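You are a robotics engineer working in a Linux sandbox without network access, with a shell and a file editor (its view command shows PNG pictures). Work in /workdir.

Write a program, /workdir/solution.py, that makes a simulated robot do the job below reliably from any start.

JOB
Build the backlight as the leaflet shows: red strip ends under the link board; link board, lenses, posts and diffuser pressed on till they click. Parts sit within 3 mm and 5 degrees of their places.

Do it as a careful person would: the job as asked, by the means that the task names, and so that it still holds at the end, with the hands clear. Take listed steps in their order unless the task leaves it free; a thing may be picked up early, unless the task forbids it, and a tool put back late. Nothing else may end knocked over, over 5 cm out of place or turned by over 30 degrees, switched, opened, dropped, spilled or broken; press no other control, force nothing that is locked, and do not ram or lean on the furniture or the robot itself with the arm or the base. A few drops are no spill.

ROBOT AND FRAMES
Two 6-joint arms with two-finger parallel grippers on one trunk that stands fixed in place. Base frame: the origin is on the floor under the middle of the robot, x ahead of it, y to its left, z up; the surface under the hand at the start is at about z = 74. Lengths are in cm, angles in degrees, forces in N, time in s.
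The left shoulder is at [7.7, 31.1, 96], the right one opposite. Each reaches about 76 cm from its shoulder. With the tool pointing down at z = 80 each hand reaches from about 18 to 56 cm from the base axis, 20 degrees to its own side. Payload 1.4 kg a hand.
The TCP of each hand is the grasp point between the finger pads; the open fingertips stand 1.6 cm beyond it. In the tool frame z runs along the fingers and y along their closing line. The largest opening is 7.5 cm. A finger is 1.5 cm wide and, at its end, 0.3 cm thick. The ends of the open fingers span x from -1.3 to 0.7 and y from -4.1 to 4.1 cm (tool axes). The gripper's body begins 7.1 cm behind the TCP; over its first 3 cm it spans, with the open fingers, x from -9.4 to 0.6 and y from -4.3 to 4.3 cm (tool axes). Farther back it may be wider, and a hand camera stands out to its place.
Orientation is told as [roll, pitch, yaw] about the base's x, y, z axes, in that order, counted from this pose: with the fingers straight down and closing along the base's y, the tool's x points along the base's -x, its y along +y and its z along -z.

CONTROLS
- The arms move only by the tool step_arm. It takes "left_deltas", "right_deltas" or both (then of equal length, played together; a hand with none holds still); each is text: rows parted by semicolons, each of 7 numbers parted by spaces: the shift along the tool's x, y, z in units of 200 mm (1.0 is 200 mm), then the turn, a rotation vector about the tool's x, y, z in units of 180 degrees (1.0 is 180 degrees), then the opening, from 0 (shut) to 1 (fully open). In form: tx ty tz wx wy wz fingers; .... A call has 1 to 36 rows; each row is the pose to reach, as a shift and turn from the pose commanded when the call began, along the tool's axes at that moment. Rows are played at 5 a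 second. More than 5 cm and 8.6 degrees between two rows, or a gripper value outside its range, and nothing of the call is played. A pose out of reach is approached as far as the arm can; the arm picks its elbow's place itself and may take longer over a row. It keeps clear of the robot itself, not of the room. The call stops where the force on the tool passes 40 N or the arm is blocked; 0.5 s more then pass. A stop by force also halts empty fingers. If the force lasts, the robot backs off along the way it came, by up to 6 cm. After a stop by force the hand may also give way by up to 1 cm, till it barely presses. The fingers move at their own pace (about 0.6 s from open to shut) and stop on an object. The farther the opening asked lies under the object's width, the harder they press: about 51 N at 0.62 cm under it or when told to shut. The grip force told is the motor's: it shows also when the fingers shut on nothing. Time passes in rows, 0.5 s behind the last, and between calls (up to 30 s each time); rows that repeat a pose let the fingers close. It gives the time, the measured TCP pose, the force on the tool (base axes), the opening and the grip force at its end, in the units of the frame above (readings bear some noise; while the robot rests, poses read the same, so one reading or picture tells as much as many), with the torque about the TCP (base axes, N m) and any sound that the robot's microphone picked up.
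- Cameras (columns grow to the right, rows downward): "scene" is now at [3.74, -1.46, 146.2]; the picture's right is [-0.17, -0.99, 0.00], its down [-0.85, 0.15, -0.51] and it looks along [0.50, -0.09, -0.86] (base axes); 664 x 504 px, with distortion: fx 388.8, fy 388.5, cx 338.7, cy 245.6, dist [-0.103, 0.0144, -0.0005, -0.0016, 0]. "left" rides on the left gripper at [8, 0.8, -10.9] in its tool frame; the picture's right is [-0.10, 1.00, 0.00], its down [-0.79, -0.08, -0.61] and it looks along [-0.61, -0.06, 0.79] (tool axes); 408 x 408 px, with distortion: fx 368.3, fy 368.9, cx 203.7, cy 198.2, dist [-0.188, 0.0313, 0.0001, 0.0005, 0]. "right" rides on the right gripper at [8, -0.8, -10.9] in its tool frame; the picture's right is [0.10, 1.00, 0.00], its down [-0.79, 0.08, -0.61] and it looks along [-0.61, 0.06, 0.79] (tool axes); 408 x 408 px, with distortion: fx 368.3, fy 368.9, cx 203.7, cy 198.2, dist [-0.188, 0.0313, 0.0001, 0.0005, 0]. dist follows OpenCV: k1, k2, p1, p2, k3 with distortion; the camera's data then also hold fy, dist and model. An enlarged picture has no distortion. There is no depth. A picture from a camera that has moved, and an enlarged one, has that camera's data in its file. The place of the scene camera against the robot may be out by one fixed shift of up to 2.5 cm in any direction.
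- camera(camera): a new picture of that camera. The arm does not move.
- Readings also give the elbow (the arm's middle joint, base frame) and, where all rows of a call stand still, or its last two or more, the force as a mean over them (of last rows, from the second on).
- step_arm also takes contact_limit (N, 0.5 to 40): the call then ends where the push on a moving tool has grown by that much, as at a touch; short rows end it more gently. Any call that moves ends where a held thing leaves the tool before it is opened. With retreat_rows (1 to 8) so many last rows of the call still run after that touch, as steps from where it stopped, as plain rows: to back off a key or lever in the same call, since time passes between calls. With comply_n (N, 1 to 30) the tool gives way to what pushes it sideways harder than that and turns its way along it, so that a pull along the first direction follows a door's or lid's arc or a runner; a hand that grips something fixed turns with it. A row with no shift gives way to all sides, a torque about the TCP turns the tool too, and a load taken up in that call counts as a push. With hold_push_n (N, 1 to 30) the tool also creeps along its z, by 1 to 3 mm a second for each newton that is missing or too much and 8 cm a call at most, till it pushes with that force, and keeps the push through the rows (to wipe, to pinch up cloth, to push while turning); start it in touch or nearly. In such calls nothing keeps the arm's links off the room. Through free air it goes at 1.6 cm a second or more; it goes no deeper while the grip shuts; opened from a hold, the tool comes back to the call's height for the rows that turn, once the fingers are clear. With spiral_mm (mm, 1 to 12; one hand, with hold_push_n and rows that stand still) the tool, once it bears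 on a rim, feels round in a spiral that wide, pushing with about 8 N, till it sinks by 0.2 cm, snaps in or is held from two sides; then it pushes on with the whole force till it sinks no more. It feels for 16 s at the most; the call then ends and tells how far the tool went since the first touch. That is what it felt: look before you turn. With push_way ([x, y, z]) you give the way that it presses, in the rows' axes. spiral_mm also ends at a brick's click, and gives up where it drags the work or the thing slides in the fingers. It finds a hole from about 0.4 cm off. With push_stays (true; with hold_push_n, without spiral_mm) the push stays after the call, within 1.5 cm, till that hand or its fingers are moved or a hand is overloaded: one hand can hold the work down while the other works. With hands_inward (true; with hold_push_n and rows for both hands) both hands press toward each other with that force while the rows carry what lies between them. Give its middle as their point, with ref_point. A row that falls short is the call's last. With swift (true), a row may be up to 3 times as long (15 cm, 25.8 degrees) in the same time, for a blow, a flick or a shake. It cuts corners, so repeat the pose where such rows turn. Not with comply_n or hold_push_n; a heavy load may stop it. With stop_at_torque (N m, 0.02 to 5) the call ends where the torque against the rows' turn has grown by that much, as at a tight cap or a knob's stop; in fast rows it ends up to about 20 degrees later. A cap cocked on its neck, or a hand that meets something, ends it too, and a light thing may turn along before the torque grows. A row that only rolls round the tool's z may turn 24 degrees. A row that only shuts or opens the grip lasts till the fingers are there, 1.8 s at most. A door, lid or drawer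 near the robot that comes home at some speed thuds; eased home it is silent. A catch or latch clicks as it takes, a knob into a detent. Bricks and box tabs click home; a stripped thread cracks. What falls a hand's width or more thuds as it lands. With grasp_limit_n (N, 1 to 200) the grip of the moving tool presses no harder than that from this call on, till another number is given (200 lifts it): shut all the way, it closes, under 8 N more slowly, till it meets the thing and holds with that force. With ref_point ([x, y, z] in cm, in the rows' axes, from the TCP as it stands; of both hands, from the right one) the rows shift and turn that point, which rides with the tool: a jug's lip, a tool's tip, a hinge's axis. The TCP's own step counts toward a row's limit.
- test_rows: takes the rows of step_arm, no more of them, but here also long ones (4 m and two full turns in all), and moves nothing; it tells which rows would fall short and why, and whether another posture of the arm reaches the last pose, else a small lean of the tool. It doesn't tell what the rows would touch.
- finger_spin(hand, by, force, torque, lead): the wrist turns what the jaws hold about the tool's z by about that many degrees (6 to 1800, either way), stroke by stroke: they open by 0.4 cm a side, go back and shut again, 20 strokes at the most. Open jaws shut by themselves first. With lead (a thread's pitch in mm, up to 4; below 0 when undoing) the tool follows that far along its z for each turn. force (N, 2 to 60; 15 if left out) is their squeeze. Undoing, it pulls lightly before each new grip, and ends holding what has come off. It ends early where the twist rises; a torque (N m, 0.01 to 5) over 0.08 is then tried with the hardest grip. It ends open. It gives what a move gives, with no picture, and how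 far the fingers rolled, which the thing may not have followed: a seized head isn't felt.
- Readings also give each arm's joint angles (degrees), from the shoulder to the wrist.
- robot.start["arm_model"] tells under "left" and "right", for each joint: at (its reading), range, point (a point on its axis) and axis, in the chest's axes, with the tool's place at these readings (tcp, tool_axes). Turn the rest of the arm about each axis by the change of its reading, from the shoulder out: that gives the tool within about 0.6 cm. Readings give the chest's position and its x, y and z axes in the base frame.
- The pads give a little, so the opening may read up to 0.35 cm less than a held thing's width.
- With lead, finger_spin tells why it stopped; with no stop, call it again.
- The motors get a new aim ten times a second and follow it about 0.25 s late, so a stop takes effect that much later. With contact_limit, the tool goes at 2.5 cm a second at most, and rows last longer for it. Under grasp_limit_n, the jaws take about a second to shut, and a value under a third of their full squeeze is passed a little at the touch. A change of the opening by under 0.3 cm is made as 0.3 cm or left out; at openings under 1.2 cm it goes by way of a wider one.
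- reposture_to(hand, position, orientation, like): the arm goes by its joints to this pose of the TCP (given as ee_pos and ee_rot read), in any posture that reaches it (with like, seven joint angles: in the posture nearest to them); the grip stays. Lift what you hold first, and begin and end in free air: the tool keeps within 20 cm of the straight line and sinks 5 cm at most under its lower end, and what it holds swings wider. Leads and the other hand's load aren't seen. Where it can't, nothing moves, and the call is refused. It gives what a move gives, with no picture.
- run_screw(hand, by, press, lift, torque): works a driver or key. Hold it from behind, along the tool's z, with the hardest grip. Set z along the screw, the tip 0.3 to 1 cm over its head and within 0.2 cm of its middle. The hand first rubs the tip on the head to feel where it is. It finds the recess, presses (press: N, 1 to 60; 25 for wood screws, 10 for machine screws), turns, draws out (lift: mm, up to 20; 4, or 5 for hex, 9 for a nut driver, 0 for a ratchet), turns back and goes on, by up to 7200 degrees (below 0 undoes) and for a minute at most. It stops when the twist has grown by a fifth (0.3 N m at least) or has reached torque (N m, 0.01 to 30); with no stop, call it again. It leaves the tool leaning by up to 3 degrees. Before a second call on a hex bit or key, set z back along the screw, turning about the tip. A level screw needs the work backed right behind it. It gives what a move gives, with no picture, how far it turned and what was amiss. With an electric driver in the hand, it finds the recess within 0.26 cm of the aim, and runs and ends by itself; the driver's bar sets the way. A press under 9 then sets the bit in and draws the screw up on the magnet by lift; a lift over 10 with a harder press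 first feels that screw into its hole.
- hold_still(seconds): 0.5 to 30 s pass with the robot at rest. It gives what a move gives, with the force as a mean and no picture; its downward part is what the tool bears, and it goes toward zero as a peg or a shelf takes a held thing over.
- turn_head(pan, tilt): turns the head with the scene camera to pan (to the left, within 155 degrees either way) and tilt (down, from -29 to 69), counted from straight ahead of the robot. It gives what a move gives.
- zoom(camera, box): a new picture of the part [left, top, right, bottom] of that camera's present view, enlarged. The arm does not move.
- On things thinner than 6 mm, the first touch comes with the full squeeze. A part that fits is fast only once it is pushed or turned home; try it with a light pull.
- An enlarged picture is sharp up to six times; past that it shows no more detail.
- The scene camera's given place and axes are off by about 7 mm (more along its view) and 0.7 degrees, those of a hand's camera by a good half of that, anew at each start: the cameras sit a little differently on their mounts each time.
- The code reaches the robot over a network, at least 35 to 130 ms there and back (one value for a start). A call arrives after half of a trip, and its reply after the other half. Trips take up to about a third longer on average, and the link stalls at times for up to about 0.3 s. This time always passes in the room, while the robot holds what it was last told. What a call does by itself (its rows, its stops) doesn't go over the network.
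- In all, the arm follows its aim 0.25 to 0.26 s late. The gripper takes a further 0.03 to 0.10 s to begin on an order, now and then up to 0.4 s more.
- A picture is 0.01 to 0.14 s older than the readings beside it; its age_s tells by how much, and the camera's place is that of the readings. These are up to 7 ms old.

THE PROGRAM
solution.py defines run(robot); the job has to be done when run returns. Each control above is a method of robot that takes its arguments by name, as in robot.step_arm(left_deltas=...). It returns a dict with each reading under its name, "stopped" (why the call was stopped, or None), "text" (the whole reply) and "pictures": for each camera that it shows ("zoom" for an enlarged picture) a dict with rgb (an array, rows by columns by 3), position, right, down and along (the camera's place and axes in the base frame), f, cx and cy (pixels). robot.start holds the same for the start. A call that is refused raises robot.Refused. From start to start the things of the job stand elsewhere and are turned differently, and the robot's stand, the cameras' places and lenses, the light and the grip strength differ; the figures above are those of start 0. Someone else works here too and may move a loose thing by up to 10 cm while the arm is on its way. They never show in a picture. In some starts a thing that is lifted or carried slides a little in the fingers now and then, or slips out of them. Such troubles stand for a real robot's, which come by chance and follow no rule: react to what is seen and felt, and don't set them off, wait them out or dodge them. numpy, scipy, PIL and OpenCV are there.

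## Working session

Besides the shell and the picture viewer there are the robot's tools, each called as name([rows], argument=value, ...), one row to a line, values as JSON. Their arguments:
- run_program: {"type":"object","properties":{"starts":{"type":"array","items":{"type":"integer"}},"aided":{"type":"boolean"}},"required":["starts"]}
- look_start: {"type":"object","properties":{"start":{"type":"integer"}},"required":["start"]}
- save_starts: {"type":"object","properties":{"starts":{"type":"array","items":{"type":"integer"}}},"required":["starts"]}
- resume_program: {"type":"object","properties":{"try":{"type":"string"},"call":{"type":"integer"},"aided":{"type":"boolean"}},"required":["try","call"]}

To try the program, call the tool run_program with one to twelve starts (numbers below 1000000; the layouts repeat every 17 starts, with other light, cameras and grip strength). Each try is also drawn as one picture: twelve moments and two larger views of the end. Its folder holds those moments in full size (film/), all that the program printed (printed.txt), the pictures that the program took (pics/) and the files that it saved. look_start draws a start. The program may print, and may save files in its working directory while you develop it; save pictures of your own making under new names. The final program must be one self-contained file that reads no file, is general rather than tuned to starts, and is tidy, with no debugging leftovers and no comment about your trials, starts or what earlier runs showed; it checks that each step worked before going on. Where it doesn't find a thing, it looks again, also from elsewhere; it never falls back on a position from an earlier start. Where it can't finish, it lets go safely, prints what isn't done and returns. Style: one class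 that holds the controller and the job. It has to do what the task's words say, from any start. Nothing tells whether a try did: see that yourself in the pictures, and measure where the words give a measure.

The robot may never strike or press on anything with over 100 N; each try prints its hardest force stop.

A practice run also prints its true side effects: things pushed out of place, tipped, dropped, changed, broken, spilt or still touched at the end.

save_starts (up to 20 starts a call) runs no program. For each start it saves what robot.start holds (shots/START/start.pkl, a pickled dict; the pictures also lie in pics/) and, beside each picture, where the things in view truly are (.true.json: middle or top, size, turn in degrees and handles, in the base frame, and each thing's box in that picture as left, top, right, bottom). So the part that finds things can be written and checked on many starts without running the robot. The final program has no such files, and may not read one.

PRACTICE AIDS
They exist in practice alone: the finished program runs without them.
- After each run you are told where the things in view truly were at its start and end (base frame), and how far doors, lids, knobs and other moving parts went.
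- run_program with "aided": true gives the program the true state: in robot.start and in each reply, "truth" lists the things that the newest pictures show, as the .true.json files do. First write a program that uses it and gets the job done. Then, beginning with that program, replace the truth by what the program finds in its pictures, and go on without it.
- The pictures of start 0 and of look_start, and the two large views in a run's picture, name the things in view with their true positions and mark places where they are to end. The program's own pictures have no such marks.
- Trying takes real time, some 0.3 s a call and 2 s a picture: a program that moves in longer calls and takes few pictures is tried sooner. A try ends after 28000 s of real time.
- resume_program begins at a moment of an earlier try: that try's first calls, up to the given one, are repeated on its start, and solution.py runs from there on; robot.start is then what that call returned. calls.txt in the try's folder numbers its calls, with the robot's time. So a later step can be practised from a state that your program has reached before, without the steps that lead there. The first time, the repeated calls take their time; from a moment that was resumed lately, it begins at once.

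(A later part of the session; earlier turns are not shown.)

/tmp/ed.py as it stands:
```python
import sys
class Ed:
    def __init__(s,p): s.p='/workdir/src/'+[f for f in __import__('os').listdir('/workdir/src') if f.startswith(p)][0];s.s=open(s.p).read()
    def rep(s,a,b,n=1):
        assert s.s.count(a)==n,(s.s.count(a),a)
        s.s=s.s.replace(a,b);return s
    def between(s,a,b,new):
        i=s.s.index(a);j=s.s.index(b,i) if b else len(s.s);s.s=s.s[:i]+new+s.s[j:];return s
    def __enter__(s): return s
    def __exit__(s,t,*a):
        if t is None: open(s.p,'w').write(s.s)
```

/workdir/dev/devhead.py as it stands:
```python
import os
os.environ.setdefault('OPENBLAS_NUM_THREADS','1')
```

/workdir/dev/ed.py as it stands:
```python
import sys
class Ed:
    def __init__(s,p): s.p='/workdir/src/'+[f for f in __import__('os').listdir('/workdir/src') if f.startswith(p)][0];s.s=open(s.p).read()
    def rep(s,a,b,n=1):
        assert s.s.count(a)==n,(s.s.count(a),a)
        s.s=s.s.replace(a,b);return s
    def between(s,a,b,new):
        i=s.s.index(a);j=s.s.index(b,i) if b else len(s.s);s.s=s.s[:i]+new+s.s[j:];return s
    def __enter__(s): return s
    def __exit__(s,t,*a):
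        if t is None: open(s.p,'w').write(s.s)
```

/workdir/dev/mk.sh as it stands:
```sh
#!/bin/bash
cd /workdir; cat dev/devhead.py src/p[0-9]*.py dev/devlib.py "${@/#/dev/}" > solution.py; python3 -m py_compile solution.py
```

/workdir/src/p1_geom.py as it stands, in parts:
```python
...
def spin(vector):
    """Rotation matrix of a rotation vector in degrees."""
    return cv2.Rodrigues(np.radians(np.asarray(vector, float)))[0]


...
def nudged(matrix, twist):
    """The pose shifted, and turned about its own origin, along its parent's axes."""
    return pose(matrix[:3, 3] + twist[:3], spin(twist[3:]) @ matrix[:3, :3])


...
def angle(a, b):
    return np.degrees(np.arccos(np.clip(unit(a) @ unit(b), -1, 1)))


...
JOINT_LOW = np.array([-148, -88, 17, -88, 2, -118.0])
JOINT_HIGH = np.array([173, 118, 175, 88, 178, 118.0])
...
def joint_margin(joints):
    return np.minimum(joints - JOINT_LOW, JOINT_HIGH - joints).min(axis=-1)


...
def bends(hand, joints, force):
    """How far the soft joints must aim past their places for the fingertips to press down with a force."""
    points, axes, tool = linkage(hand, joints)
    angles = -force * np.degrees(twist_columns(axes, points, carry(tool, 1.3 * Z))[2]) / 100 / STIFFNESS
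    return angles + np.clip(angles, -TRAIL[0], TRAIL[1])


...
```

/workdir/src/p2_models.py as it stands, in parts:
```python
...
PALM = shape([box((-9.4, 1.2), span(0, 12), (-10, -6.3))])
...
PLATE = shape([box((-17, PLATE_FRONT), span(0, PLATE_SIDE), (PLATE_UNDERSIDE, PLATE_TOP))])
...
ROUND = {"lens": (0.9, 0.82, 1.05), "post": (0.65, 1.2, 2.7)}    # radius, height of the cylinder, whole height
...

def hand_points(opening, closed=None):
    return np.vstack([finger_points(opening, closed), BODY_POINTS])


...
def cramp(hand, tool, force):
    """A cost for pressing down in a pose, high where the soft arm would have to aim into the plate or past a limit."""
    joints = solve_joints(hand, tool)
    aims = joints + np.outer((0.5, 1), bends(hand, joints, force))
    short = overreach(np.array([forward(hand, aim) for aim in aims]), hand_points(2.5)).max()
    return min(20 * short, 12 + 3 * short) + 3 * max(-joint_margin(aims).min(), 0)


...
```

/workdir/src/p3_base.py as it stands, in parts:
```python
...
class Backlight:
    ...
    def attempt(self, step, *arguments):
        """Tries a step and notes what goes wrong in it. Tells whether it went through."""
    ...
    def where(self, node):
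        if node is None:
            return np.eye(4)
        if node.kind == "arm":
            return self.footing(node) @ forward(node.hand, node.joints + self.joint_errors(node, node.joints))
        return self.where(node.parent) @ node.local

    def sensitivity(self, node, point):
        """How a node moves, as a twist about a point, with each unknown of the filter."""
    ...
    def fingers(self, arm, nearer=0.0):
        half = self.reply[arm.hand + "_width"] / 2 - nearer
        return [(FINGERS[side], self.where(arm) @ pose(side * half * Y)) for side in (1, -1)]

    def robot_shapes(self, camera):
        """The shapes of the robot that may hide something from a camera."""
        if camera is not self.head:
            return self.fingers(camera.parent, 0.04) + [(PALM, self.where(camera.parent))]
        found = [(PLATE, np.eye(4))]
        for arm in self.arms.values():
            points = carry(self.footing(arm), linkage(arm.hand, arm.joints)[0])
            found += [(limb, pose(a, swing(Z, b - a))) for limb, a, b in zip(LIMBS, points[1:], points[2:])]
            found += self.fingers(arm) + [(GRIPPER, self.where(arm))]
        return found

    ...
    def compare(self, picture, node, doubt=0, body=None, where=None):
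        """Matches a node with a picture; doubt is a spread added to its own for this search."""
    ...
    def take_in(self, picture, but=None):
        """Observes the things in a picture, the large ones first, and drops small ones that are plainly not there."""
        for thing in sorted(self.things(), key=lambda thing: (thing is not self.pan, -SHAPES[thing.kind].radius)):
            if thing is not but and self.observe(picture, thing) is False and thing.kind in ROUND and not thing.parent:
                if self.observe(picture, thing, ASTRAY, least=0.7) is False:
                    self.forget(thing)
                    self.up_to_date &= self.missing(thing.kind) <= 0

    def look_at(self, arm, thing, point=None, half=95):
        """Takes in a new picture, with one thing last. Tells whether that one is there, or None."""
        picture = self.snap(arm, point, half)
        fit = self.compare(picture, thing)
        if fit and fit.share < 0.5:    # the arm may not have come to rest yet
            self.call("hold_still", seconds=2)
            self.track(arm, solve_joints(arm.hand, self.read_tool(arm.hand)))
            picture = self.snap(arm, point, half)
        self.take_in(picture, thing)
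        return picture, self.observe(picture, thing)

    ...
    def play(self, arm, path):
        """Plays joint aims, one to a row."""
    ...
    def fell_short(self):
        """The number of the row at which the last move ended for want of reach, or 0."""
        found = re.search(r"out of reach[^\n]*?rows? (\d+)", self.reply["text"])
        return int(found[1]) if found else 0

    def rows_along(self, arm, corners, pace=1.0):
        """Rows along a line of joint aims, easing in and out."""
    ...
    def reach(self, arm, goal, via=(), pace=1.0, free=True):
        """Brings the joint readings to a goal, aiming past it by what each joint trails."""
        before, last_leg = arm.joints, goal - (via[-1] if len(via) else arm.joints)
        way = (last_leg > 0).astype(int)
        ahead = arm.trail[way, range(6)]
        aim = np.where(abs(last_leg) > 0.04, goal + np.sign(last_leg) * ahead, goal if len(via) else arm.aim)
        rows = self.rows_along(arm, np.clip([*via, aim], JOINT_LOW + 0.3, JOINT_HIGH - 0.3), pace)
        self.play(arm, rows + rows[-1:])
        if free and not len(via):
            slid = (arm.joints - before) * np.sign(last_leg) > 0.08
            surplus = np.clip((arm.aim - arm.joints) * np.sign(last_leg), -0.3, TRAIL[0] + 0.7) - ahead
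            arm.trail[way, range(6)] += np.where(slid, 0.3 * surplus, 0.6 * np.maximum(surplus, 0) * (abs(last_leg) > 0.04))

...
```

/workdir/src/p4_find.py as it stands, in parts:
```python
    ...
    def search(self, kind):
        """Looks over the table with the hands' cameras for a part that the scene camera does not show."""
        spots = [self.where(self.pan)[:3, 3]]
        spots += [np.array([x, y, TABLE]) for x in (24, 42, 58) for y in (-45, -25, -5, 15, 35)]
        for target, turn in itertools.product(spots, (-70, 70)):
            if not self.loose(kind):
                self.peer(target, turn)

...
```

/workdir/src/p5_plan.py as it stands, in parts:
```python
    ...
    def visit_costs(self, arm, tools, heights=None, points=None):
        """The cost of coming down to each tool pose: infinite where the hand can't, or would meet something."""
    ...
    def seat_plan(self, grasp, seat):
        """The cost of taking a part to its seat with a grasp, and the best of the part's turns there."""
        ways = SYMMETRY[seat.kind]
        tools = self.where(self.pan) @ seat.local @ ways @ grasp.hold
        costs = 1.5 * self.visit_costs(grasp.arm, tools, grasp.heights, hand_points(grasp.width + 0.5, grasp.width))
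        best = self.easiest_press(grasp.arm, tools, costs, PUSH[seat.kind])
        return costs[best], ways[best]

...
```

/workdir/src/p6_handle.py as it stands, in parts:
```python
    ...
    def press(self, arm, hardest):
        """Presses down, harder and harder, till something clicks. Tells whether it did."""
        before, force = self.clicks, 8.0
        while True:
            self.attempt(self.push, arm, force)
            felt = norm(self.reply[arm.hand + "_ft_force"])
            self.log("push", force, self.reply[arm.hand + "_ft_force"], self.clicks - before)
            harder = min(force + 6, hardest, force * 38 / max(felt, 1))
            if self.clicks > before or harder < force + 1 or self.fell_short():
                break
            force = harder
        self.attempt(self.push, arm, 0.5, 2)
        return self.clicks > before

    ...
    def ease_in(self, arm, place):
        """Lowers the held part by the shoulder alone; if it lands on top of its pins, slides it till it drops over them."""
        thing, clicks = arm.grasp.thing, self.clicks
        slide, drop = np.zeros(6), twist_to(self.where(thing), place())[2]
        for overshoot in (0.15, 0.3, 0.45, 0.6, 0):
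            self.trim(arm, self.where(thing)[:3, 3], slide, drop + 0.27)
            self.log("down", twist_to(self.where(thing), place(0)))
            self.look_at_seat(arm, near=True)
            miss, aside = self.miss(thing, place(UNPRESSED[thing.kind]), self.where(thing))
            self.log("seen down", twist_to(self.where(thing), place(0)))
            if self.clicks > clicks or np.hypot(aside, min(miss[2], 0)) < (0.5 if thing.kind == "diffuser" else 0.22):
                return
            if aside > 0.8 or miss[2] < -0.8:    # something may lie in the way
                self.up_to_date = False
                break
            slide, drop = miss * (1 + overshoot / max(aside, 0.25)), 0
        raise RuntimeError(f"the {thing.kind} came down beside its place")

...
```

View /tmp/a.png

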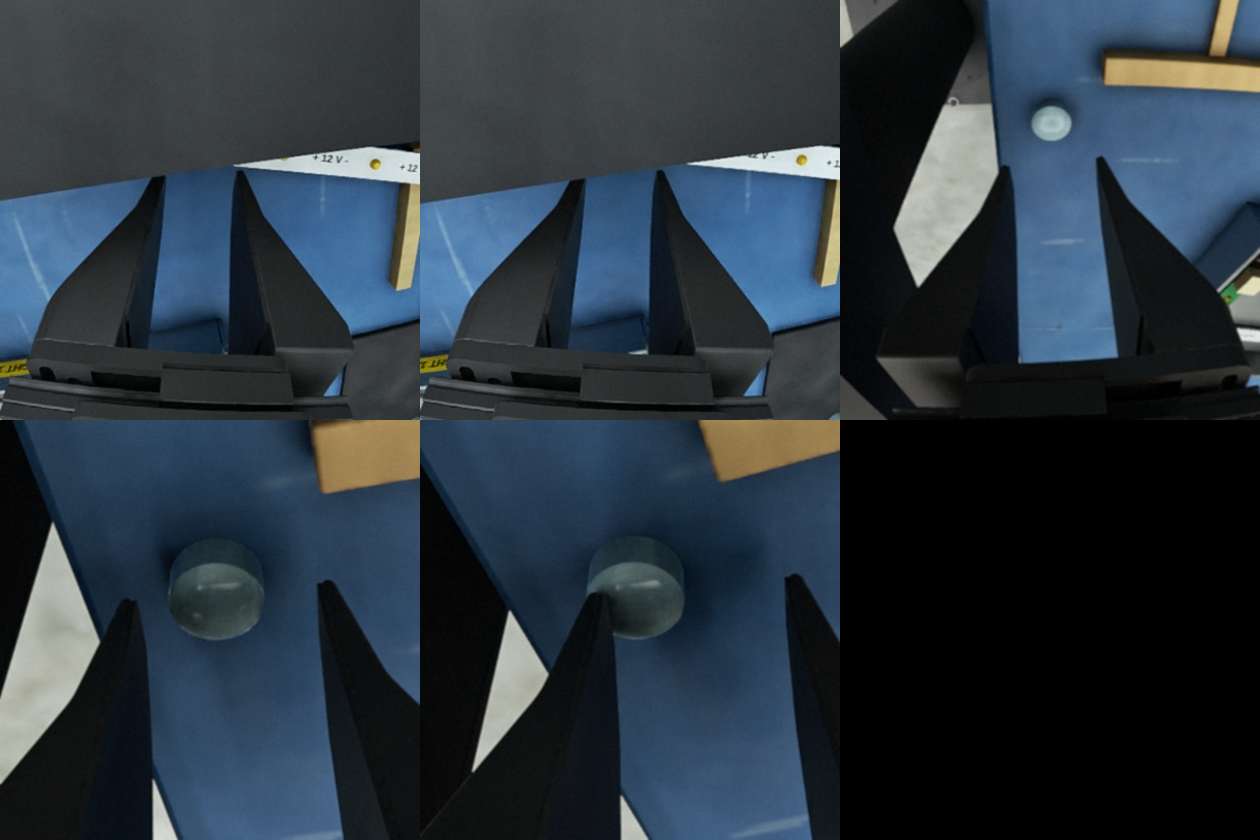

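```bash
cd /workdir/dev; export PYTHONPATH=$PYTHONPATH:.; rm -rf src_026; cp -r ../src src_026; cat > /tmp/e.py <<'E'
from ed import Ed
with Ed('p2') as e:
    e.rep('''    aims = joints + np.outer((0.5, 1), bends(hand, joints, force))
''','''    bent = bends(hand, joints, force)
    aims = joints + np.outer((0.5, 1), bent)
''')
    e.rep('''    return min(20 * short, 12 + 3 * short) + 3 * max(-joint_margin(aims).min(), 0)''',
          '''    return min(20 * short, 12 + 3 * short) + 3 * max(-joint_margin(aims).min(), 0) + 2 * max(abs(bent).max() - 13, 0)''')
    e.rep('''high where the soft arm would have to aim into the plate or past a limit."""''','''high where the soft arm must aim into the plate, past a limit or far off."""''')
    e.rep('''

def hand_points(''','''SIGHT_LINE = np.linspace((0.7, 0, 1), (8, 0, -10.9), 45)    # from the fingertips to the hand's camera


def hand_points(''')
with Ed('p3') as e:
    e.rep('''            if node.kind == "arm":
                node.errors += change[node.slots].reshape(4, 6)
            else:
                node.local = nudged(node.local, change[node.slots])
''','''            own = change[node.slots]
            if node.kind == "arm":
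                node.errors += own.reshape(4, 6)
                continue
            if node.kind in ROUND:    # a turn about its own axis can't be seen
                own[3:] -= node.local[:3, 2] * (own[3:] @ node.local[:3, 2])
            node.local = nudged(node.local, own)
''')
    e.rep('''        if camera is not self.head:
            return self.fingers(camera.parent, 0.04) + [(PALM, self.where(camera.parent))]
        found = [(PLATE, np.eye(4))]
''','''        found = [(PLATE, np.eye(4))]
        if camera is not self.head:
            return found + self.fingers(camera.parent, 0.04) + [(PALM, self.where(camera.parent))]
''')
    e.between('''        fit = self.compare(picture, thing)
        if fit and fit.share < 0.5:''','''        self.take_in(picture, thing)
        return picture''','')
    e.rep('''        rows = self.rows_along(arm, np.clip([*via, aim], JOINT_LOW + 0.3, JOINT_HIGH - 0.3), pace)
        self.play(arm, rows + rows[-1:])
''','''        rows = self.rows_along(arm, np.clip([*via, aim], JOINT_LOW + 0.3, JOINT_HIGH - 0.3), pace)
        self.play(arm, rows + rows[-1:])
        if free and abs(arm.aim - arm.joints).max() > 4:    # a nearly stretched arm comes to rest late
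            self.play(arm, rows[-1:] * 10)
''')
with Ed('p5') as e:
    e.rep('''        costs = 1.5 * self.visit_costs(grasp.arm, tools, grasp.heights, hand_points(grasp.width + 0.5, grasp.width))
''','''        points = np.vstack([hand_points(grasp.width + 0.5, grasp.width), SIGHT_LINE])
        costs = 1.5 * self.visit_costs(grasp.arm, tools, grasp.heights, points)
        costs += (np.maximum(angle(tools[:, :3, 2], -Z) - 30, 0) / 3) ** 2    # a steep lean spoils fine moves
''')
with Ed('p6') as e:
    e.rep('''            self.attempt(self.push, arm, force)
            felt''','''            pushed = self.attempt(self.push, arm, force)
            felt''')
    e.rep('''if self.clicks > before or harder < force + 1 or self.fell_short():''','''if self.clicks > before or harder < force + 1 or not pushed:''')
    e.rep('''        for overshoot in (0.15, 0.3, 0.45, 0.6, 0):
''','''        for attempt in range(9):
''')
    e.rep('''            slide, drop = miss * (1 + overshoot / max(aside, 0.25)), 0
''','''            slide, drop = miss * (1 + 0.15 * (attempt + 1) / max(aside, 0.25)), 0
            if attempt > 3 or (attempt > 0 and aside < 0.12):    # the view does not tell the way: feel round
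                slide = miss + np.r_[0.33 * spin(135 * attempt * Z) @ X, 0, 0, 0]
''')
E
python3 /tmp/e.py; sed -n '/^BODY_POINTS/,/^def overreach/p' ../src/p2_models.py; sed -n '/def look_at(/,/moving/p' ../src/p3_base.py; cat mockall.sh; grep -n "fell_short" ../src/*
```

```text
BODY_POINTS = np.array([*face_points((-10, 1.2), (-5, 5), -6.6), *face_points((2, 9.8), (-2.8, 2.8), -9.2),
                        *itertools.product((2, 6, 9.8), np.linspace(-2.8, 2.8, 5), (-12.8,)),
                        *itertools.product((-10, -4, 1.2), (-6.4, 0, 6.4), (-10, -13, -16, -19, -22))])
SIGHT_LINE = np.linspace((0.7, 0, 1), (8, 0, -10.9), 45)    # from the fingertips to the hand's camera


def hand_points(opening, closed=None):
    return np.vstack([finger_points(opening, closed), BODY_POINTS])


def overreach(tools, points):
    def look_at(self, arm, thing, point=None, half=95):
        """Takes in a new picture, with one thing last. Tells whether that one is there, or None."""
        picture = self.snap(arm, point, half)
        self.take_in(picture, thing)
        return picture, self.observe(picture, thing)

    # ------------------------------------------------------------ moving
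cd /workdir/dev; python3 mock.py q 8:1,7,8,12 9:15 > /tmp/r1.txt 2>&1 & python3 mock.py q 9:0,3,5,9,10,13 > /tmp/r2.txt 2>&1; wait; cat /tmp/r1.txt /tmp/r2.txt | sed -E 's/(<[^>]*> )\1+/\1.. /g' | cut -c1-${1:-420}
../src/p3_base.py:296:            if self.fell_short():
../src/p3_base.py:297:                arm.aim, arm.aim_known = rows[self.fell_short() - 1], False
../src/p3_base.py:300:    def fell_short(self):
```

```bash
cd /workdir/dev; export PYTHONPATH=$PYTHONPATH:.; cat > /tmp/e.py <<'E'
from ed import Ed
with Ed('p3') as e:
    e.between('''            if self.fell_short():''','''    def rows_along(''','''            short = re.search(r"out of reach[^\\n]*?rows? (\\d+)", reply["text"])
            if short:    # that row was the last one played
                arm.aim, arm.aim_known = rows[int(short[1]) - 1], False
                raise RuntimeError(f"a pose is out of the {arm.hand} arm's reach")

''')
E
python3 /tmp/e.py; rm -f /tmp/surv_*; time bash mockall.sh 330
```

```text
1 cpu 19 t 642 calls 305 pics 178 sL1 | sL9 | bR12 v0@0.0 bR1 | lL0 | lL0 | lR1 | lR1 | lL1 | lL1 | lL2 | lL2 | pL2 v0@0.0 pR0 | pL3 v0@0.0 pR1 | pL3 v0@0.0 pR1 | dR1 | <the backlight is built> 5 ['tall right [ 55.21 -18.71  84.51]']
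7 cpu 188 t 764 calls 373 pics 213 sR4 | sL8 v0@3.2 sL1 | bL1 | lR1 | lR0 | lL0 v0@0.0 lR0 | lL0 v0@0.0 lR0 | lL1 | lL1 | lL2 | lL5 v0@0.0 lR0 | pL4 v0@0.0 pR1 | pR0 v1@0.0 pR3 v0@0.0 pR0 | pL6 v1@0.0 pL3 v0@0.0 pR0 | dR2 | <the backlight is built> 1 ['tall left [63.85 11.76 81.66]']
8 cpu 169 t 833 calls 408 pics 225 sL1 v0@0.0 sR2t | sL8 v0@0.0 sR5t | bL1 v0@0.0 bR1 | lR0 | lR1 | lR6 | lL0 v0@0.0 lR1 | lL0 v0@0.0 lR0 | lL0 v0@0.0 lR0 | lL0 v0@0.0 lR0 | lL1 v0@0.0 lR1 | pL5 v0@0.0 pR0 | pR6 v0@0.0 pR0 | pL5 v0@0.0 pR1 | dR1 | <the backlight is built> 2 ['tall right [ 48.05 -46.58  82.87]']
12 cpu 39 t 720 calls 343 pics 209 sL2 | sL5 | bL6 | lL1 | lL1 | lL1 | lL2 | lL2 | lL3 | DRAG lL5 v0@0.0 lR0 | DRAG lL5 v0@0.0 lR0 | pL6 v0@0.0 pL0 | pL5 v0@0.0 pR0 | pL1 v1@0.0 pR4 v0@0.0 pR0 | dR0 | <the backlight is built> 0 []
15 cpu 42 t 648 calls 320 pics 186 sR2 | sR2 | bL5 v0@0.0 bR0 | lR0 | lR0 | lR1 | lR2 | lR2 | lL0 v0@0.0 lR0 | lL2 | lL2 | pL4 v0@0.0 pR0 | pL5 v0@0.0 pR0 | pL1 v0@0.0 pR0 | dR4 | <the backlight is built> 4 ['tall right [ 50.14 -43.82  83.81]']
0 cpu 54 t 723 calls 342 pics 200 sL3 | sL5 | DRAG bL9 v0@0.0 bR1 | lR0 | lL1 | lR4 | lL0 v0@0.0 lR0 | lL2 | lL2 | lR3 | lL6 v0@0.0 lR0 | pL3 v0@0.0 pR1 | pR5 v0@0.0 pR0 | pL3 v0@0.0 pR1 | dR1 | <the backlight is built> 0 []
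3 cpu 127 t 708 calls 345 pics 200 sR2 | sR10 | bR5 | lR2 | lR3 | lL0 v0@0.0 lR0 | lL0 v0@0.0 lR0 | lL1 | lL1 | lL1 | lL2 | pL2 v0@0.0 pR0 | pL0 v1@0.0 pR3 v0@0.0 pR0 | pL1 v1@0.0 pR3 v0@0.0 pR0 | dR1 | <the backlight is built> 0 []
5 cpu 38 t 624 calls 314 pics 186 sL2 | sL9 | bL1 | lR0 | lR0 | lR1 | lR1 | lL0 | lL0 | lR2 | lL1 | pL4 v0@0.0 pL0 | pL0 v1@0.0 pL3 v0@0.0 pR1 | pR12 v1@0.0 pR3 v0@0.0 pR0 | dR0 | <the backlight is built> 2 ['tall right [54.28 -8.22 80.03]']
9 cpu 51 t 761 calls 366 pics 214 sR1 | sL2t v0@1.2 sR1 | bR1 | lR0 | lR2 | lR1 | lR1 | lL2 | lL0 v0@0.0 lR0 | lR3 | lL4 v0@0.0 lR0 | pL5 v0@0.0 pR0 | pR2 v1@0.0 pR2 v0@0.0 pR0 | DRAG pL11 v1@0.0 pR3 v0@0.0 pR0 | dR1 | <the backlight is built> 0 []
10 cpu 115 t 816 calls 391 pics 228 sL3 | sL1 v0@0.0 sR2t | bL2 v0@0.0 bR1 | lR0 | lL1 | lR2 | lL0 v0@0.0 lR0 | lL2 | lL0 v0@0.0 lR0 | lR6 | DRAG lL7 v0@0.0 lR0 | pR3 v0@0.0 pR0 | pL8 v0@0.0 pR0 | DRAG pL10 v1@0.0 pL4 v0@0.0 pR0 | dR1 | <the backlight is built> 0 []
13 cpu 55 t 748 calls 358 pics 216 sR1 | sR1 | bR1 | lR0 | lR1 | lR3 | lL1 | lR4 | lL1 v0@0.0 lR0 | lL3 v0@0.0 lR0 | lL4 | pL3 v0@0.0 pR0 | DRAG pR3 v1@0.0 pR2 v0@0.0 pR0 | DRAG pR10 v1@0.0 pR3 v0@0.0 pR0 | dR0 | <the backlight is built> 1 ['tall right [ 47.71 -37.25  83.04]']
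real	8m25.908s
user	16m37.332s
sys	0m2.781s
```

```bash
cd /workdir/dev; grep -n "tall" mock.py | cut -c1-260; cat mock.py | wc -l
```

```text
21:            if not s.d.pushing and clearance(s.d.ground+(s.d.ground<75)*-5,W,s.d.bulk(a))<0: s.warn.append('tall %s %s'%(h,W[:3,3]))
52:    def install(s,a,seat,turn): Backlight.install(s,a,seat,turn);s.story.append('|')
67
```

```bash
cd /workdir; bash dev/mk.sh; rm -f runs/026_start{36,38,39,41,44,47}/log.pk*; df -h /workdir | tail -1
```

```text
/dev/vda        252G  4.0G   78G   5% /
```

run_program(starts=[48,49,51,52,53,54,55,59,61,62,63,67], aided=true)

```text
start 48: the program ran to its end; ended at 988 s after 680 calls; force stops 0; side effects: none; picture: runs/027_start48/film.png
truly, at the start (base frame, cm): backlight pan middle [42.2, -15.2, 75.6], turned 21.0 degrees; light strip middle [30.2, 27.8, 75.1], turned -55.0 degrees; light strip middle [43.7, 47.7, 74.4], turned 152.0 degrees; link board middle [47.3, 10.7, 74.9], turned 38.0 degrees; frosted lens middle [53.7, 33.9, 75.1], turned 165.0 degrees; frosted lens middle [54.5, 1.5, 74.5], turned 43.0 degrees; frosted lens middle [26.9, 2.1, 74.5], turned -39.0 degrees; frosted lens middle [57.9, 30.7, 74.5], turned 67.0 degrees; frosted lens middle [47.2, 32.6, 75.1], turned 44.0 degrees; frosted lens middle [71.9, 23.2, 74.5], turned 36.0 degrees; frosted lens middle [53.8, 17.9, 75.1], turned 63.0 degrees; frosted lens middle [48.5, 25.4, 75.1], turned 27.0 degrees; support post middle [34.1, 11.9, 74.6], turned -76.0 degrees; support post middle [55.6, 11.3, 74.6], turned 8.0 degrees; support post middle [40.7, 33.4, 75.2], turned -84.0 degrees; framed diffuser middle [46.8, -44.9, 75.0], turned -148.0 degrees
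truly, at the end (base frame, cm): backlight pan middle [42.3, -15.5, 75.6], turned 22.0 degrees; light strip middle [43.8, -19.4, 75.4], turned 22.0 degrees; link board middle [32.3, -19.5, 76.3], turned -159.0 degrees; frosted lens middle [47.9, -17.8, 75.8], turned 81.0 degrees; frosted lens middle [49.7, -8.0, 75.8], turned 34.0 degrees; frosted lens middle [35.2, -13.8, 75.8], turned -32.0 degrees; frosted lens middle [44.9, -10.0, 75.8], turned 13.0 degrees; frosted lens middle [52.7, -15.9, 75.8], turned -34.0 degrees; frosted lens middle [38.2, -21.7, 75.8], turned 9.0 degrees; frosted lens middle [40.0, -11.9, 75.8], turned -26.0 degrees; support post middle [44.0, -14.9, 75.8], turned -76.0 degrees; support post middle [37.6, -17.4, 75.8], turned -1.0 degrees; support post middle [50.3, -12.4, 75.8], turned 129.0 degrees; framed diffuser middle [42.3, -15.5, 77.4], turned -158.0 degrees; strip rest middle [30.0, 26.0, 74.6], turned -90.0 degrees; parts board middle [47.3, 26.5, 74.3], turned -90.0 degrees
filled 15 t 987.8

start 49: the program ran to its end; ended at 818 s after 567 calls; force stops 0; side effects: none; picture: runs/027_start49/film.png
truly, at the start (base frame, cm): backlight pan middle [42.4, -26.4, 75.6], turned -159.0 degrees; light strip middle [30.7, 12.0, 75.6], turned -84.0 degrees; light strip middle [36.0, 12.6, 75.6], turned -84.0 degrees; link board middle [60.7, 26.1, 74.9], turned 167.0 degrees; frosted lens middle [42.2, 17.5, 74.5], turned 80.0 degrees; frosted lens middle [51.6, -5.8, 74.5], turned -83.0 degrees; frosted lens middle [60.5, -16.4, 74.5], turned 86.0 degrees; frosted lens middle [46.0, -8.2, 74.5], turned 116.0 degrees; frosted lens middle [55.8, 23.2, 75.1], turned -170.0 degrees; frosted lens middle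 [54.2, 6.3, 75.1], turned -66.0 degrees; frosted lens middle [56.1, -5.3, 74.5], turned 27.0 degrees; frosted lens middle [31.7, -6.7, 74.5], turned -66.0 degrees; support post middle [44.6, 30.0, 74.6], turned 155.0 degrees; support post middle [65.1, 11.0, 74.6], turned -52.0 degrees; support post middle [36.4, -9.1, 74.6], turned -67.0 degrees; framed diffuser middle [64.7, -57.6, 75.0], turned -47.0 degrees
truly, at the end (base frame, cm): backlight pan middle [42.2, -26.4, 75.6], turned -160.0 degrees; light strip middle [43.6, -30.3, 75.4], turned -160.0 degrees; link board middle [52.3, -22.7, 76.3], turned 20.0 degrees; frosted lens middle [39.5, -31.9, 75.8], turned -108.0 degrees; frosted lens middle [44.4, -30.1, 75.8], turned 90.0 degrees; frosted lens middle [34.6, -33.6, 75.8], turned 2.0 degrees; frosted lens middle [49.3, -28.3, 75.8], turned -106.0 degrees; support post middle [34.1, -29.4, 75.8], turned 106.0 degrees; support post middle [40.5, -27.0, 75.8], turned -16.0 degrees; support post middle [46.9, -24.7, 75.8], turned 23.0 degrees; framed diffuser middle [42.2, -26.4, 77.4], turned 20.0 degrees; strip rest middle [33.3, 12.3, 74.6], turned -84.0 degrees
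filled 15 t 818.2

start 51: the program ran to its end; ended at 1202 s after 812 calls; force stops 0; side effects: none; picture: runs/027_start51/film.png
truly, at the start (base frame, cm): backlight pan middle [42.7, -17.6, 75.6], turned -15.0 degrees; light strip middle [32.3, 11.0, 75.6], turned -90.0 degrees; light strip middle [37.7, 11.0, 75.6], turned -90.0 degrees; link board middle [70.8, 15.1, 74.5], turned 36.0 degrees; frosted lens middle [57.1, 23.9, 75.0], turned 65.0 degrees; frosted lens middle [37.7, 31.3, 74.5], turned -84.0 degrees; frosted lens middle [44.7, 30.5, 74.5], turned -111.0 degrees; frosted lens middle [33.2, -3.1, 74.5], turned 101.0 degrees; frosted lens middle [50.4, 14.7, 75.1], turned -47.0 degrees; frosted lens middle [65.1, 3.8, 74.5], turned -104.0 degrees; frosted lens middle [43.8, 14.0, 74.5], turned 173.0 degrees; frosted lens middle [61.7, -8.0, 74.5], turned 40.0 degrees; support post middle [36.4, 27.5, 74.6], turned -21.0 degrees; support post middle [50.2, 27.4, 74.6], turned -57.0 degrees; support post middle [43.4, 8.8, 74.6], turned 104.0 degrees; framed diffuser middle [43.4, -49.9, 75.0], turned -121.0 degrees
truly, at the end (base frame, cm): backlight pan middle [42.6, -17.5, 75.6], turned -15.0 degrees; support post middle [50.9, -19.8, 75.8], turned -48.0 degrees; framed diffuser middle [42.6, -17.5, 77.4], turned -15.0 degrees; strip rest middle [34.9, 11.0, 74.6], turned -90.0 degrees
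filled 15 t 1202.1

start 52: the program ran to its end; ended at 933 s after 643 calls; force stops 0; side effects: none; picture: runs/027_start52/film.png
truly, at the start (base frame, cm): backlight pan middle [45.2, -3.9, 75.6], turned -17.0 degrees; light strip middle [26.1, 5.5, 75.0], turned -85.0 degrees; light strip middle [21.7, 22.2, 74.4], turned -91.0 degrees; link board middle [38.6, 20.2, 74.8], turned -178.0 degrees; frosted lens middle [39.7, 45.3, 74.5], turned -127.0 degrees; frosted lens middle [45.2, 11.1, 74.5], turned -94.0 degrees; frosted lens middle [37.1, 11.7, 74.5], turned 3.0 degrees; frosted lens middle [58.8, 12.5, 74.5], turned 85.0 degrees; frosted lens middle [65.1, 31.2, 74.5], turned 143.0 degrees; frosted lens middle [66.2, 26.7, 74.5], turned 110.0 degrees; frosted lens middle [32.3, 12.0, 74.5], turned -155.0 degrees; support post middle [61.5, 26.3, 74.6], turned 52.0 degrees; support post middle [37.5, 27.3, 74.6], turned -104.0 degrees; support post middle [60.3, 18.3, 74.6], turned 42.0 degrees; framed diffuser middle [50.0, -42.8, 75.0], turned 93.0 degrees; strip rest middle [30.0, 26.0, 74.6], turned -90.0 degrees
truly, at the end (base frame, cm): backlight pan middle [45.1, -3.9, 75.6], turned -17.0 degrees; light strip middle [46.4, 0.2, 75.4], turned -17.0 degrees; link board middle [34.7, -0.7, 76.3], turned -17.0 degrees; frosted lens middle [40.6, 1.9, 75.8], turned 170.0 degrees; frosted lens middle [45.6, 0.4, 75.8], turned 1.0 degrees; support post middle [53.3, -6.4, 75.8], turned -23.0 degrees; framed diffuser middle [45.1, -3.9, 77.4], turned 163.0 degrees; strip rest middle [30.0, 26.0, 74.6], turned -90.0 degrees; parts board middle [47.5, 26.0, 74.3], turned -90.0 degrees
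filled 15 t 932.6

start 53: the program ran to its end; ended at 1189 s after 804 calls; force stops 0; side effects: none; picture: runs/027_start53/film.png
truly, at the start (base frame, cm): backlight pan middle [42.7, -14.2, 75.6], turned -95.0 degrees; light strip middle [25.1, -6.6, 74.4], turned 103.0 degrees; light strip middle [29.1, 30.5, 75.6], turned -81.0 degrees; link board middle [70.6, 16.6, 74.5], turned 96.0 degrees; frosted lens middle [54.6, 12.8, 75.1], turned -127.0 degrees; frosted lens middle [21.1, 15.7, 74.5], turned -80.0 degrees; frosted lens middle [53.6, 3.3, 74.5], turned 176.0 degrees; frosted lens middle [60.4, 17.8, 74.5], turned 51.0 degrees; frosted lens middle [37.5, 15.8, 74.5], turned 113.0 degrees; frosted lens middle [49.9, 3.7, 74.5], turned -6.0 degrees; frosted lens middle [67.1, 24.4, 74.5], turned -153.0 degrees; frosted lens middle [65.5, 36.7, 74.5], turned 152.0 degrees; support post middle [31.9, 6.1, 74.6], turned -52.0 degrees; support post middle [35.7, 40.9, 74.6], turned 113.0 degrees; support post middle [52.6, 39.4, 74.6], turned -73.0 degrees; framed diffuser middle [45.6, -53.3, 75.0], turned 152.0 degrees
truly, at the end (base frame, cm): backlight pan middle [42.0, -14.0, 75.6], turned -94.0 degrees; light strip middle [46.2, -14.3, 75.4], turned -94.0 degrees; light strip middle [37.8, -13.7, 75.4], turned -94.0 degrees; link board middle [42.8, -3.2, 76.3], turned -94.0 degrees; frosted lens middle [38.2, -7.7, 75.8], turned -160.0 degrees; frosted lens middle [45.8, -18.7, 75.8], turned -55.0 degrees; frosted lens middle [45.4, -23.8, 75.8], turned 141.0 degrees; frosted lens middle [37.8, -12.9, 75.8], turned 2.0 degrees; frosted lens middle [46.6, -8.3, 75.8], turned -26.0 degrees; support post middle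 [41.4, -22.6, 75.8], turned 121.0 degrees; support post middle [41.9, -15.8, 75.8], turned 24.0 degrees; framed diffuser middle [42.0, -14.0, 77.4], turned -94.0 degrees; strip rest middle [30.0, 21.0, 74.6], turned -90.0 degrees; parts board middle [47.5, 21.0, 74.3], turned -90.0 degrees
filled 15 t 1189.1

start 54: the program ran to its end; ended at 1306 s after 918 calls; force stops 0; side effects: none; picture: runs/027_start54/film.png
truly, at the start (base frame, cm): backlight pan middle [41.6, -15.7, 75.6], turned -122.0 degrees; light strip middle [20.8, 13.4, 75.1], turned 87.0 degrees; light strip middle [27.7, 16.0, 75.6], turned -90.0 degrees; link board middle [21.3, -13.4, 74.5], turned -23.0 degrees; frosted lens middle [49.6, 5.9, 75.1], turned -19.0 degrees; frosted lens middle [41.3, 33.8, 74.5], turned -28.0 degrees; frosted lens middle [45.3, 12.1, 75.1], turned 62.0 degrees; frosted lens middle [61.1, 15.6, 74.5], turned 55.0 degrees; frosted lens middle [43.8, 19.0, 75.1], turned -133.0 degrees; frosted lens middle [33.6, 32.4, 74.5], turned 12.0 degrees; frosted lens middle [54.6, 18.9, 74.5], turned 58.0 degrees; frosted lens middle [58.2, 28.7, 74.5], turned -80.0 degrees; support post middle [41.5, 11.4, 75.2], turned 162.0 degrees; support post middle [51.7, 31.2, 74.6], turned 175.0 degrees; support post middle [60.3, 23.4, 74.6], turned 170.0 degrees; framed diffuser middle [39.7, -54.3, 75.0], turned 102.0 degrees
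truly, at the end (base frame, cm): backlight pan middle [41.5, -15.5, 75.6], turned -121.0 degrees; light strip middle [37.9, -13.3, 75.4], turned -121.0 degrees; frosted lens middle [32.9, -21.5, 75.8], turned 7.0 degrees; frosted lens middle [35.6, -17.0, 75.8], turned -166.0 degrees; frosted lens middle [38.3, -12.6, 75.8], turned -141.0 degrees; support post middle [37.0, -22.8, 75.8], turned -42.0 degrees; framed diffuser middle [41.5, -15.5, 77.4], turned -121.0 degrees; strip rest middle [25.0, 16.0, 74.6], turned -90.0 degrees; parts board middle [42.6, 16.2, 74.3], turned -90.0 degrees
filled 15 t 1306.1

start 55: the program ran to its end; ended at 862 s after 626 calls; force stops 0; side effects: none; picture: runs/027_start55/film.png
truly, at the start (base frame, cm): backlight pan middle [41.1, -9.6, 75.6], turned 92.0 degrees; light strip middle [34.6, 35.7, 75.6], turned -87.0 degrees; light strip middle [42.4, 25.2, 74.4], turned 95.0 degrees; link board middle [60.2, 2.5, 74.5], turned 88.0 degrees; frosted lens middle [55.7, 41.3, 74.5], turned 27.0 degrees; frosted lens middle [47.3, 45.3, 74.5], turned -82.0 degrees; frosted lens middle [54.6, 7.8, 74.5], turned 43.0 degrees; frosted lens middle [39.9, 8.7, 74.5], turned -152.0 degrees; frosted lens middle [64.6, 9.1, 74.5], turned -121.0 degrees; frosted lens middle [47.0, 17.5, 75.1], turned 179.0 degrees; frosted lens middle [30.5, 12.5, 74.5], turned 120.0 degrees; frosted lens middle [45.6, 9.8, 74.5], turned 164.0 degrees; support post middle [29.5, 7.5, 74.6], turned 137.0 degrees; framed diffuser middle [50.6, -38.0, 75.0], turned -8.0 degrees; strip rest middle [34.3, 27.4, 74.6], turned -90.0 degrees; parts board middle [52.5, 26.0, 74.3], turned -90.0 degrees
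truly, at the end (base frame, cm): backlight pan middle [41.0, -9.6, 75.6], turned 93.0 degrees; light strip middle [36.8, -9.8, 75.4], turned 92.0 degrees; light strip middle [45.2, -9.4, 75.4], turned 92.0 degrees; link board middle [41.5, -20.4, 76.3], turned -88.0 degrees; frosted lens middle [45.4, -15.4, 75.8], turned -31.0 degrees; frosted lens middle [36.6, -5.4, 75.8], turned -154.0 degrees; frosted lens middle [45.2, -10.2, 75.8], turned 15.0 degrees; frosted lens middle [37.1, -15.8, 75.8], turned -180.0 degrees; frosted lens middle [44.8, 0.2, 75.8], turned -148.0 degrees; frosted lens middle [45.0, -5.0, 75.8], turned 149.0 degrees; frosted lens middle [36.4, -0.2, 75.8], turned 108.0 degrees; frosted lens middle [36.9, -10.6, 75.8], turned 137.0 degrees; support post middle [40.9, -7.8, 75.8], turned 22.0 degrees; support post middle [41.2, -14.6, 75.8], turned -65.0 degrees; support post middle [40.6, -1.1, 75.8], turned -115.0 degrees; framed diffuser middle [41.0, -9.6, 77.4], turned 93.0 degrees
filled 15 t 862.1

start 59: the program ran to its end; ended at 1117 s after 707 calls; force stops 0; side effects: none; picture: runs/027_start59/film.png
truly, at the start (base frame, cm): backlight pan middle [46.5, -20.1, 75.6], turned 5.0 degrees; light strip middle [29.3, 15.8, 75.4], turned -91.0 degrees; light strip middle [23.8, 16.3, 74.9], turned -94.0 degrees; link board middle [51.0, 6.8, 75.1], turned 18.0 degrees; frosted lens middle [41.3, 19.7, 74.9], turned 10.0 degrees; frosted lens middle [49.0, 18.2, 75.1], turned 86.0 degrees; frosted lens middle [23.2, -16.4, 74.5], turned -60.0 degrees; frosted lens middle [49.4, 29.9, 74.5], turned -95.0 degrees; frosted lens middle [55.2, 18.1, 75.1], turned -116.0 degrees; frosted lens middle [35.4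, 29.6, 74.5], turned -122.0 degrees; frosted lens middle [37.7, 12.8, 74.5], turned -11.0 degrees; frosted lens middle [42.1, 34.5, 74.5], turned 80.0 degrees; support post middle [57.4, 6.3, 74.7], turned 45.0 degrees; support post middle [62.9, 15.0, 74.6], turned 33.0 degrees; support post middle [68.1, 24.4, 74.6], turned -31.0 degrees; framed diffuser middle [53.1, -54.3, 75.0], turned -110.0 degrees
truly, at the end (base frame, cm): backlight pan middle [46.4, -20.1, 75.6], turned 5.0 degrees; light strip middle [46.0, -16.0, 75.4], turned 5.0 degrees; link board middle [35.7, -21.1, 76.3], turned -175.0 degrees; frosted lens middle [40.0, -16.5, 75.8], turned -70.0 degrees; support post middle [55.0, -19.3, 75.8], turned -19.0 degrees; framed diffuser middle [46.4, -20.1, 77.4], turned 5.0 degrees; strip rest middle [30.0, 11.0, 74.6], turned -90.0 degrees
filled 15 t 1117.1

start 61: the program ran to its end; ended at 1163 s after 798 calls; force stops 0; side effects: none; picture: runs/027_start61/film.png
truly, at the start (base frame, cm): backlight pan middle [41.2, -19.4, 75.6], turned 1.0 degrees; light strip middle [35.0, 21.3, 75.6], turned -88.0 degrees; light strip middle [40.6, 21.4, 75.6], turned -81.0 degrees; link board middle [61.2, 14.3, 75.0], turned -118.0 degrees; frosted lens middle [46.1, 23.9, 75.1], turned 12.0 degrees; frosted lens middle [63.0, 0.6, 74.5], turned 4.0 degrees; frosted lens middle [58.2, 32.5, 75.1], turned 161.0 degrees; frosted lens middle [76.3, 15.0, 74.5], turned -72.0 degrees; frosted lens middle [48.1, 9.2, 75.1], turned 64.0 degrees; frosted lens middle [41.7, 3.0, 74.5], turned 165.0 degrees; frosted lens middle [47.3, 39.8, 74.5], turned -1.0 degrees; frosted lens middle [29.4, 36.8, 74.5], turned 44.0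 degrees; support post middle [28.3, 18.9, 74.6], turned -70.0 degrees; support post middle [48.4, -4.8, 74.6], turned -1.0 degrees; support post middle [72.6, 27.0, 74.6], turned -130.0 degrees; framed diffuser middle [50.5, -52.9, 75.0], turned -22.0 degrees
truly, at the end (base frame, cm): backlight pan middle [41.1, -19.2, 75.6], turned 1.0 degrees; light strip middle [41.0, -15.1, 75.4], turned 1.0 degrees; link board middle [30.3, -19.4, 76.3], turned -179.0 degrees; support post middle [49.7, -19.1, 75.8], turned 142.0 degrees; framed diffuser middle [41.1, -19.2, 77.4], turned 1.0 degrees; strip rest middle [37.7, 21.4, 74.6], turned -88.0 degrees; parts board middle [52.5, 21.0, 74.3], turned -90.0 degrees
filled 15 t 1162.8

start 62: the program ran to its end; ended at 851 s after 635 calls; force stops 0; side effects: none; picture: runs/027_start62/film.png
truly, at the start (base frame, cm): backlight pan middle [40.4, -13.5, 75.6], turned -86.0 degrees; light strip middle [21.3, 9.4, 75.4], turned 78.0 degrees; light strip middle [28.2, 21.4, 75.6], turned -89.0 degrees; link board middle [21.9, -21.3, 74.5], turned 48.0 degrees; frosted lens middle [52.8, 5.8, 74.5], turned 149.0 degrees; frosted lens middle [34.9, 4.1, 74.5], turned 86.0 degrees; frosted lens middle [33.5, 15.7, 74.5], turned 70.0 degrees; frosted lens middle [49.8, 17.3, 75.1], turned -35.0 degrees; frosted lens middle [42.4, 40.2, 74.5], turned 48.0 degrees; frosted lens middle [53.2, -4.5, 74.5], turned 39.0 degrees; frosted lens middle [41.2, 25.0, 75.1], turned -135.0 degrees; frosted lens middle [32.3, 41.1, 74.5], turned -100.0 degrees; support post middle [61.7, 37.8, 74.6], turned 10.0 degrees; support post middle [36.5, 20.2, 75.2], turned 138.0 degrees; support post middle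 [54.3, 13.7, 74.6], turned -142.0 degrees; framed diffuser middle [43.9, -44.9, 75.0], turned -90.0 degrees
truly, at the end (base frame, cm): backlight pan middle [40.2, -13.6, 75.6], turned -86.0 degrees; light strip middle [36.0, -13.9, 75.4], turned -86.0 degrees; light strip middle [44.4, -13.3, 75.4], turned -86.0 degrees; link board middle [39.4, -2.8, 76.3], turned 94.0 degrees; frosted lens middle [45.1, -22.9, 75.8], turned 126.0 degrees; frosted lens middle [44.7, -17.7, 75.8], turned 74.0 degrees; frosted lens middle [36.0, -13.1, 75.8], turned -73.0 degrees; frosted lens middle [35.6, -7.9, 75.8], turned -176.0 degrees; support post middle [40.4, -15.4, 75.8], turned 108.0 degrees; support post middle [40.9, -22.1, 75.8], turned -52.0 degrees; framed diffuser middle [40.2, -13.6, 77.4], turned -86.0 degrees; strip rest middle [25.5, 21.4, 74.6], turned -89.0 degrees; parts board middle [42.5, 20.5, 74.3], turned -91.0 degrees
filled 15 t 851.0

start 63: the program ran to its end; ended at 898 s after 645 calls; force stops 0; side effects: none; picture: runs/027_start63/film.png
truly, at the start (base frame, cm): backlight pan middle [45.2, -0.9, 75.6], turned -96.0 degrees; light strip middle [31.6, 30.1, 75.6], turned -80.0 degrees; light strip middle [41.9, 33.5, 74.8], turned -115.0 degrees; link board middle [61.4, 16.3, 74.9], turned 43.0 degrees; frosted lens middle [37.5, 16.3, 74.5], turned -52.0 degrees; frosted lens middle [67.4, 30.3, 74.5], turned -34.0 degrees; frosted lens middle [42.7, 49.0, 74.5], turned 154.0 degrees; frosted lens middle [29.9, 7.6, 74.5], turned -68.0 degrees; frosted lens middle [74.1, 23.6, 74.5], turned 110.0 degrees; frosted lens middle [58.6, 8.8, 74.5], turned -26.0 degrees; frosted lens middle [57.0, 53.6, 74.5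], turned -9.0 degrees; support post middle [56.5, 24.4, 75.2], turned -82.0 degrees; support post middle [54.9, 43.6, 75.2], turned 23.0 degrees; support post middle [53.1, 27.2, 75.2], turned 12.0 degrees; framed diffuser middle [46.0, -37.8, 75.0], turned 170.0 degrees; strip rest middle [34.2, 30.6, 74.6], turned -80.0 degrees
truly, at the end (base frame, cm): backlight pan middle [45.1, -0.8, 75.6], turned -95.0 degrees; light strip middle [49.3, -1.2, 75.4], turned -95.0 degrees; light strip middle [41.0, -0.5, 75.4], turned -95.0 degrees; frosted lens middle [48.9, -5.5, 75.8], turned -87.0 degrees; frosted lens middle [41.1, 0.3, 75.8], turned -70.0 degrees; frosted lens middle [49.4, -0.4, 75.8], turned 103.0 degrees; frosted lens middle [40.6, -4.8, 75.8], turned 48.0 degrees; frosted lens middle [40.1, -10.0, 75.8], turned 129.0 degrees; frosted lens middle [41.5, 5.5, 75.8], turned -75.0 degrees; support post middle [44.3, -9.4, 75.8], turned -30.0 degrees; support post middle [45.6, 4.2, 75.8], turned 59.0 degrees; support post middle [45.0, -2.6, 75.8], turned 66.0 degrees; framed diffuser middle [45.1, -0.8, 77.4], turned -95.0 degrees; strip rest middle [34.1, 30.6, 74.6], turned -81.0 degrees; parts board middle [51.8, 31.0, 74.3], turned -88.0 degrees
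filled 15 t 897.6

start 67: the program ran to its end; ended at 695 s after 469 calls; force stops 0; side effects: none; picture: runs/027_start67/film.png
truly, at the start (base frame, cm): backlight pan middle [30.7, -21.2, 75.6], turned 158.0 degrees; light strip middle [23.0, 15.8, 75.6], turned -91.0 degrees; link board middle [28.3, 10.3, 74.5], turned -5.0 degrees; frosted lens middle [54.2, 33.8, 74.5], turned -91.0 degrees; frosted lens middle [54.7, 18.4, 74.5], turned -149.0 degrees; frosted lens middle [49.3, 18.4, 74.5], turned -145.0 degrees; frosted lens middle [39.5, 21.4, 75.1], turned -20.0 degrees; frosted lens middle [46.6, -1.2, 74.5], turned -132.0 degrees; frosted lens middle [26.0, 38.3, 74.5], turned -64.0 degrees; frosted lens middle [60.0, 17.9, 74.5], turned -35.0 degrees; frosted lens middle [23.9, 1.7, 74.5], turned 176.0 degrees; support post middle [34.7, 4.9, 75.2], turned 40.0 degrees; support post middle [54.3, 5.3, 74.6], turned 127.0 degrees; support post middle [46.4, 32.6, 74.6], turned 71.0 degrees; framed diffuser middle [31.0, -57.1, 75.0], turned -126.0 degrees; parts board middle [37.5, 16.0, 74.3], turned -90.0 degrees
truly, at the end (base frame, cm): backlight pan middle [30.7, -21.2, 75.6], turned 158.0 degrees; light strip middle [34.0, -22.2, 77.6], turned -142.0 degrees; light strip middle [38.4, -30.7, 77.3], turned 80.0 degrees; link board middle [28.3, 10.3, 74.5], turned -5.0 degrees; frosted lens middle [54.2, 33.8, 74.5], turned -91.0 degrees; frosted lens middle [54.7, 18.4, 74.5], turned -149.0 degrees; frosted lens middle [49.3, 18.4, 74.5], turned -145.0 degrees; frosted lens middle [39.5, 21.4, 75.1], turned -20.0 degrees; frosted lens middle [46.6, -1.2, 74.5], turned -132.0 degrees; frosted lens middle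 [26.0, 38.3, 74.5], turned -64.0 degrees; frosted lens middle [60.0, 17.9, 74.5], turned -35.0 degrees; frosted lens middle [23.9, 1.7, 74.5], turned 176.0 degrees; support post middle [34.7, 4.9, 75.2], turned 40.0 degrees; support post middle [54.3, 5.3, 74.6], turned 127.0 degrees; support post middle [46.4, 32.6, 74.6], turned 71.0 degrees; framed diffuser middle [30.8, -57.2, 75.0], turned -126.0 degrees
filled 0 t 694.8
```

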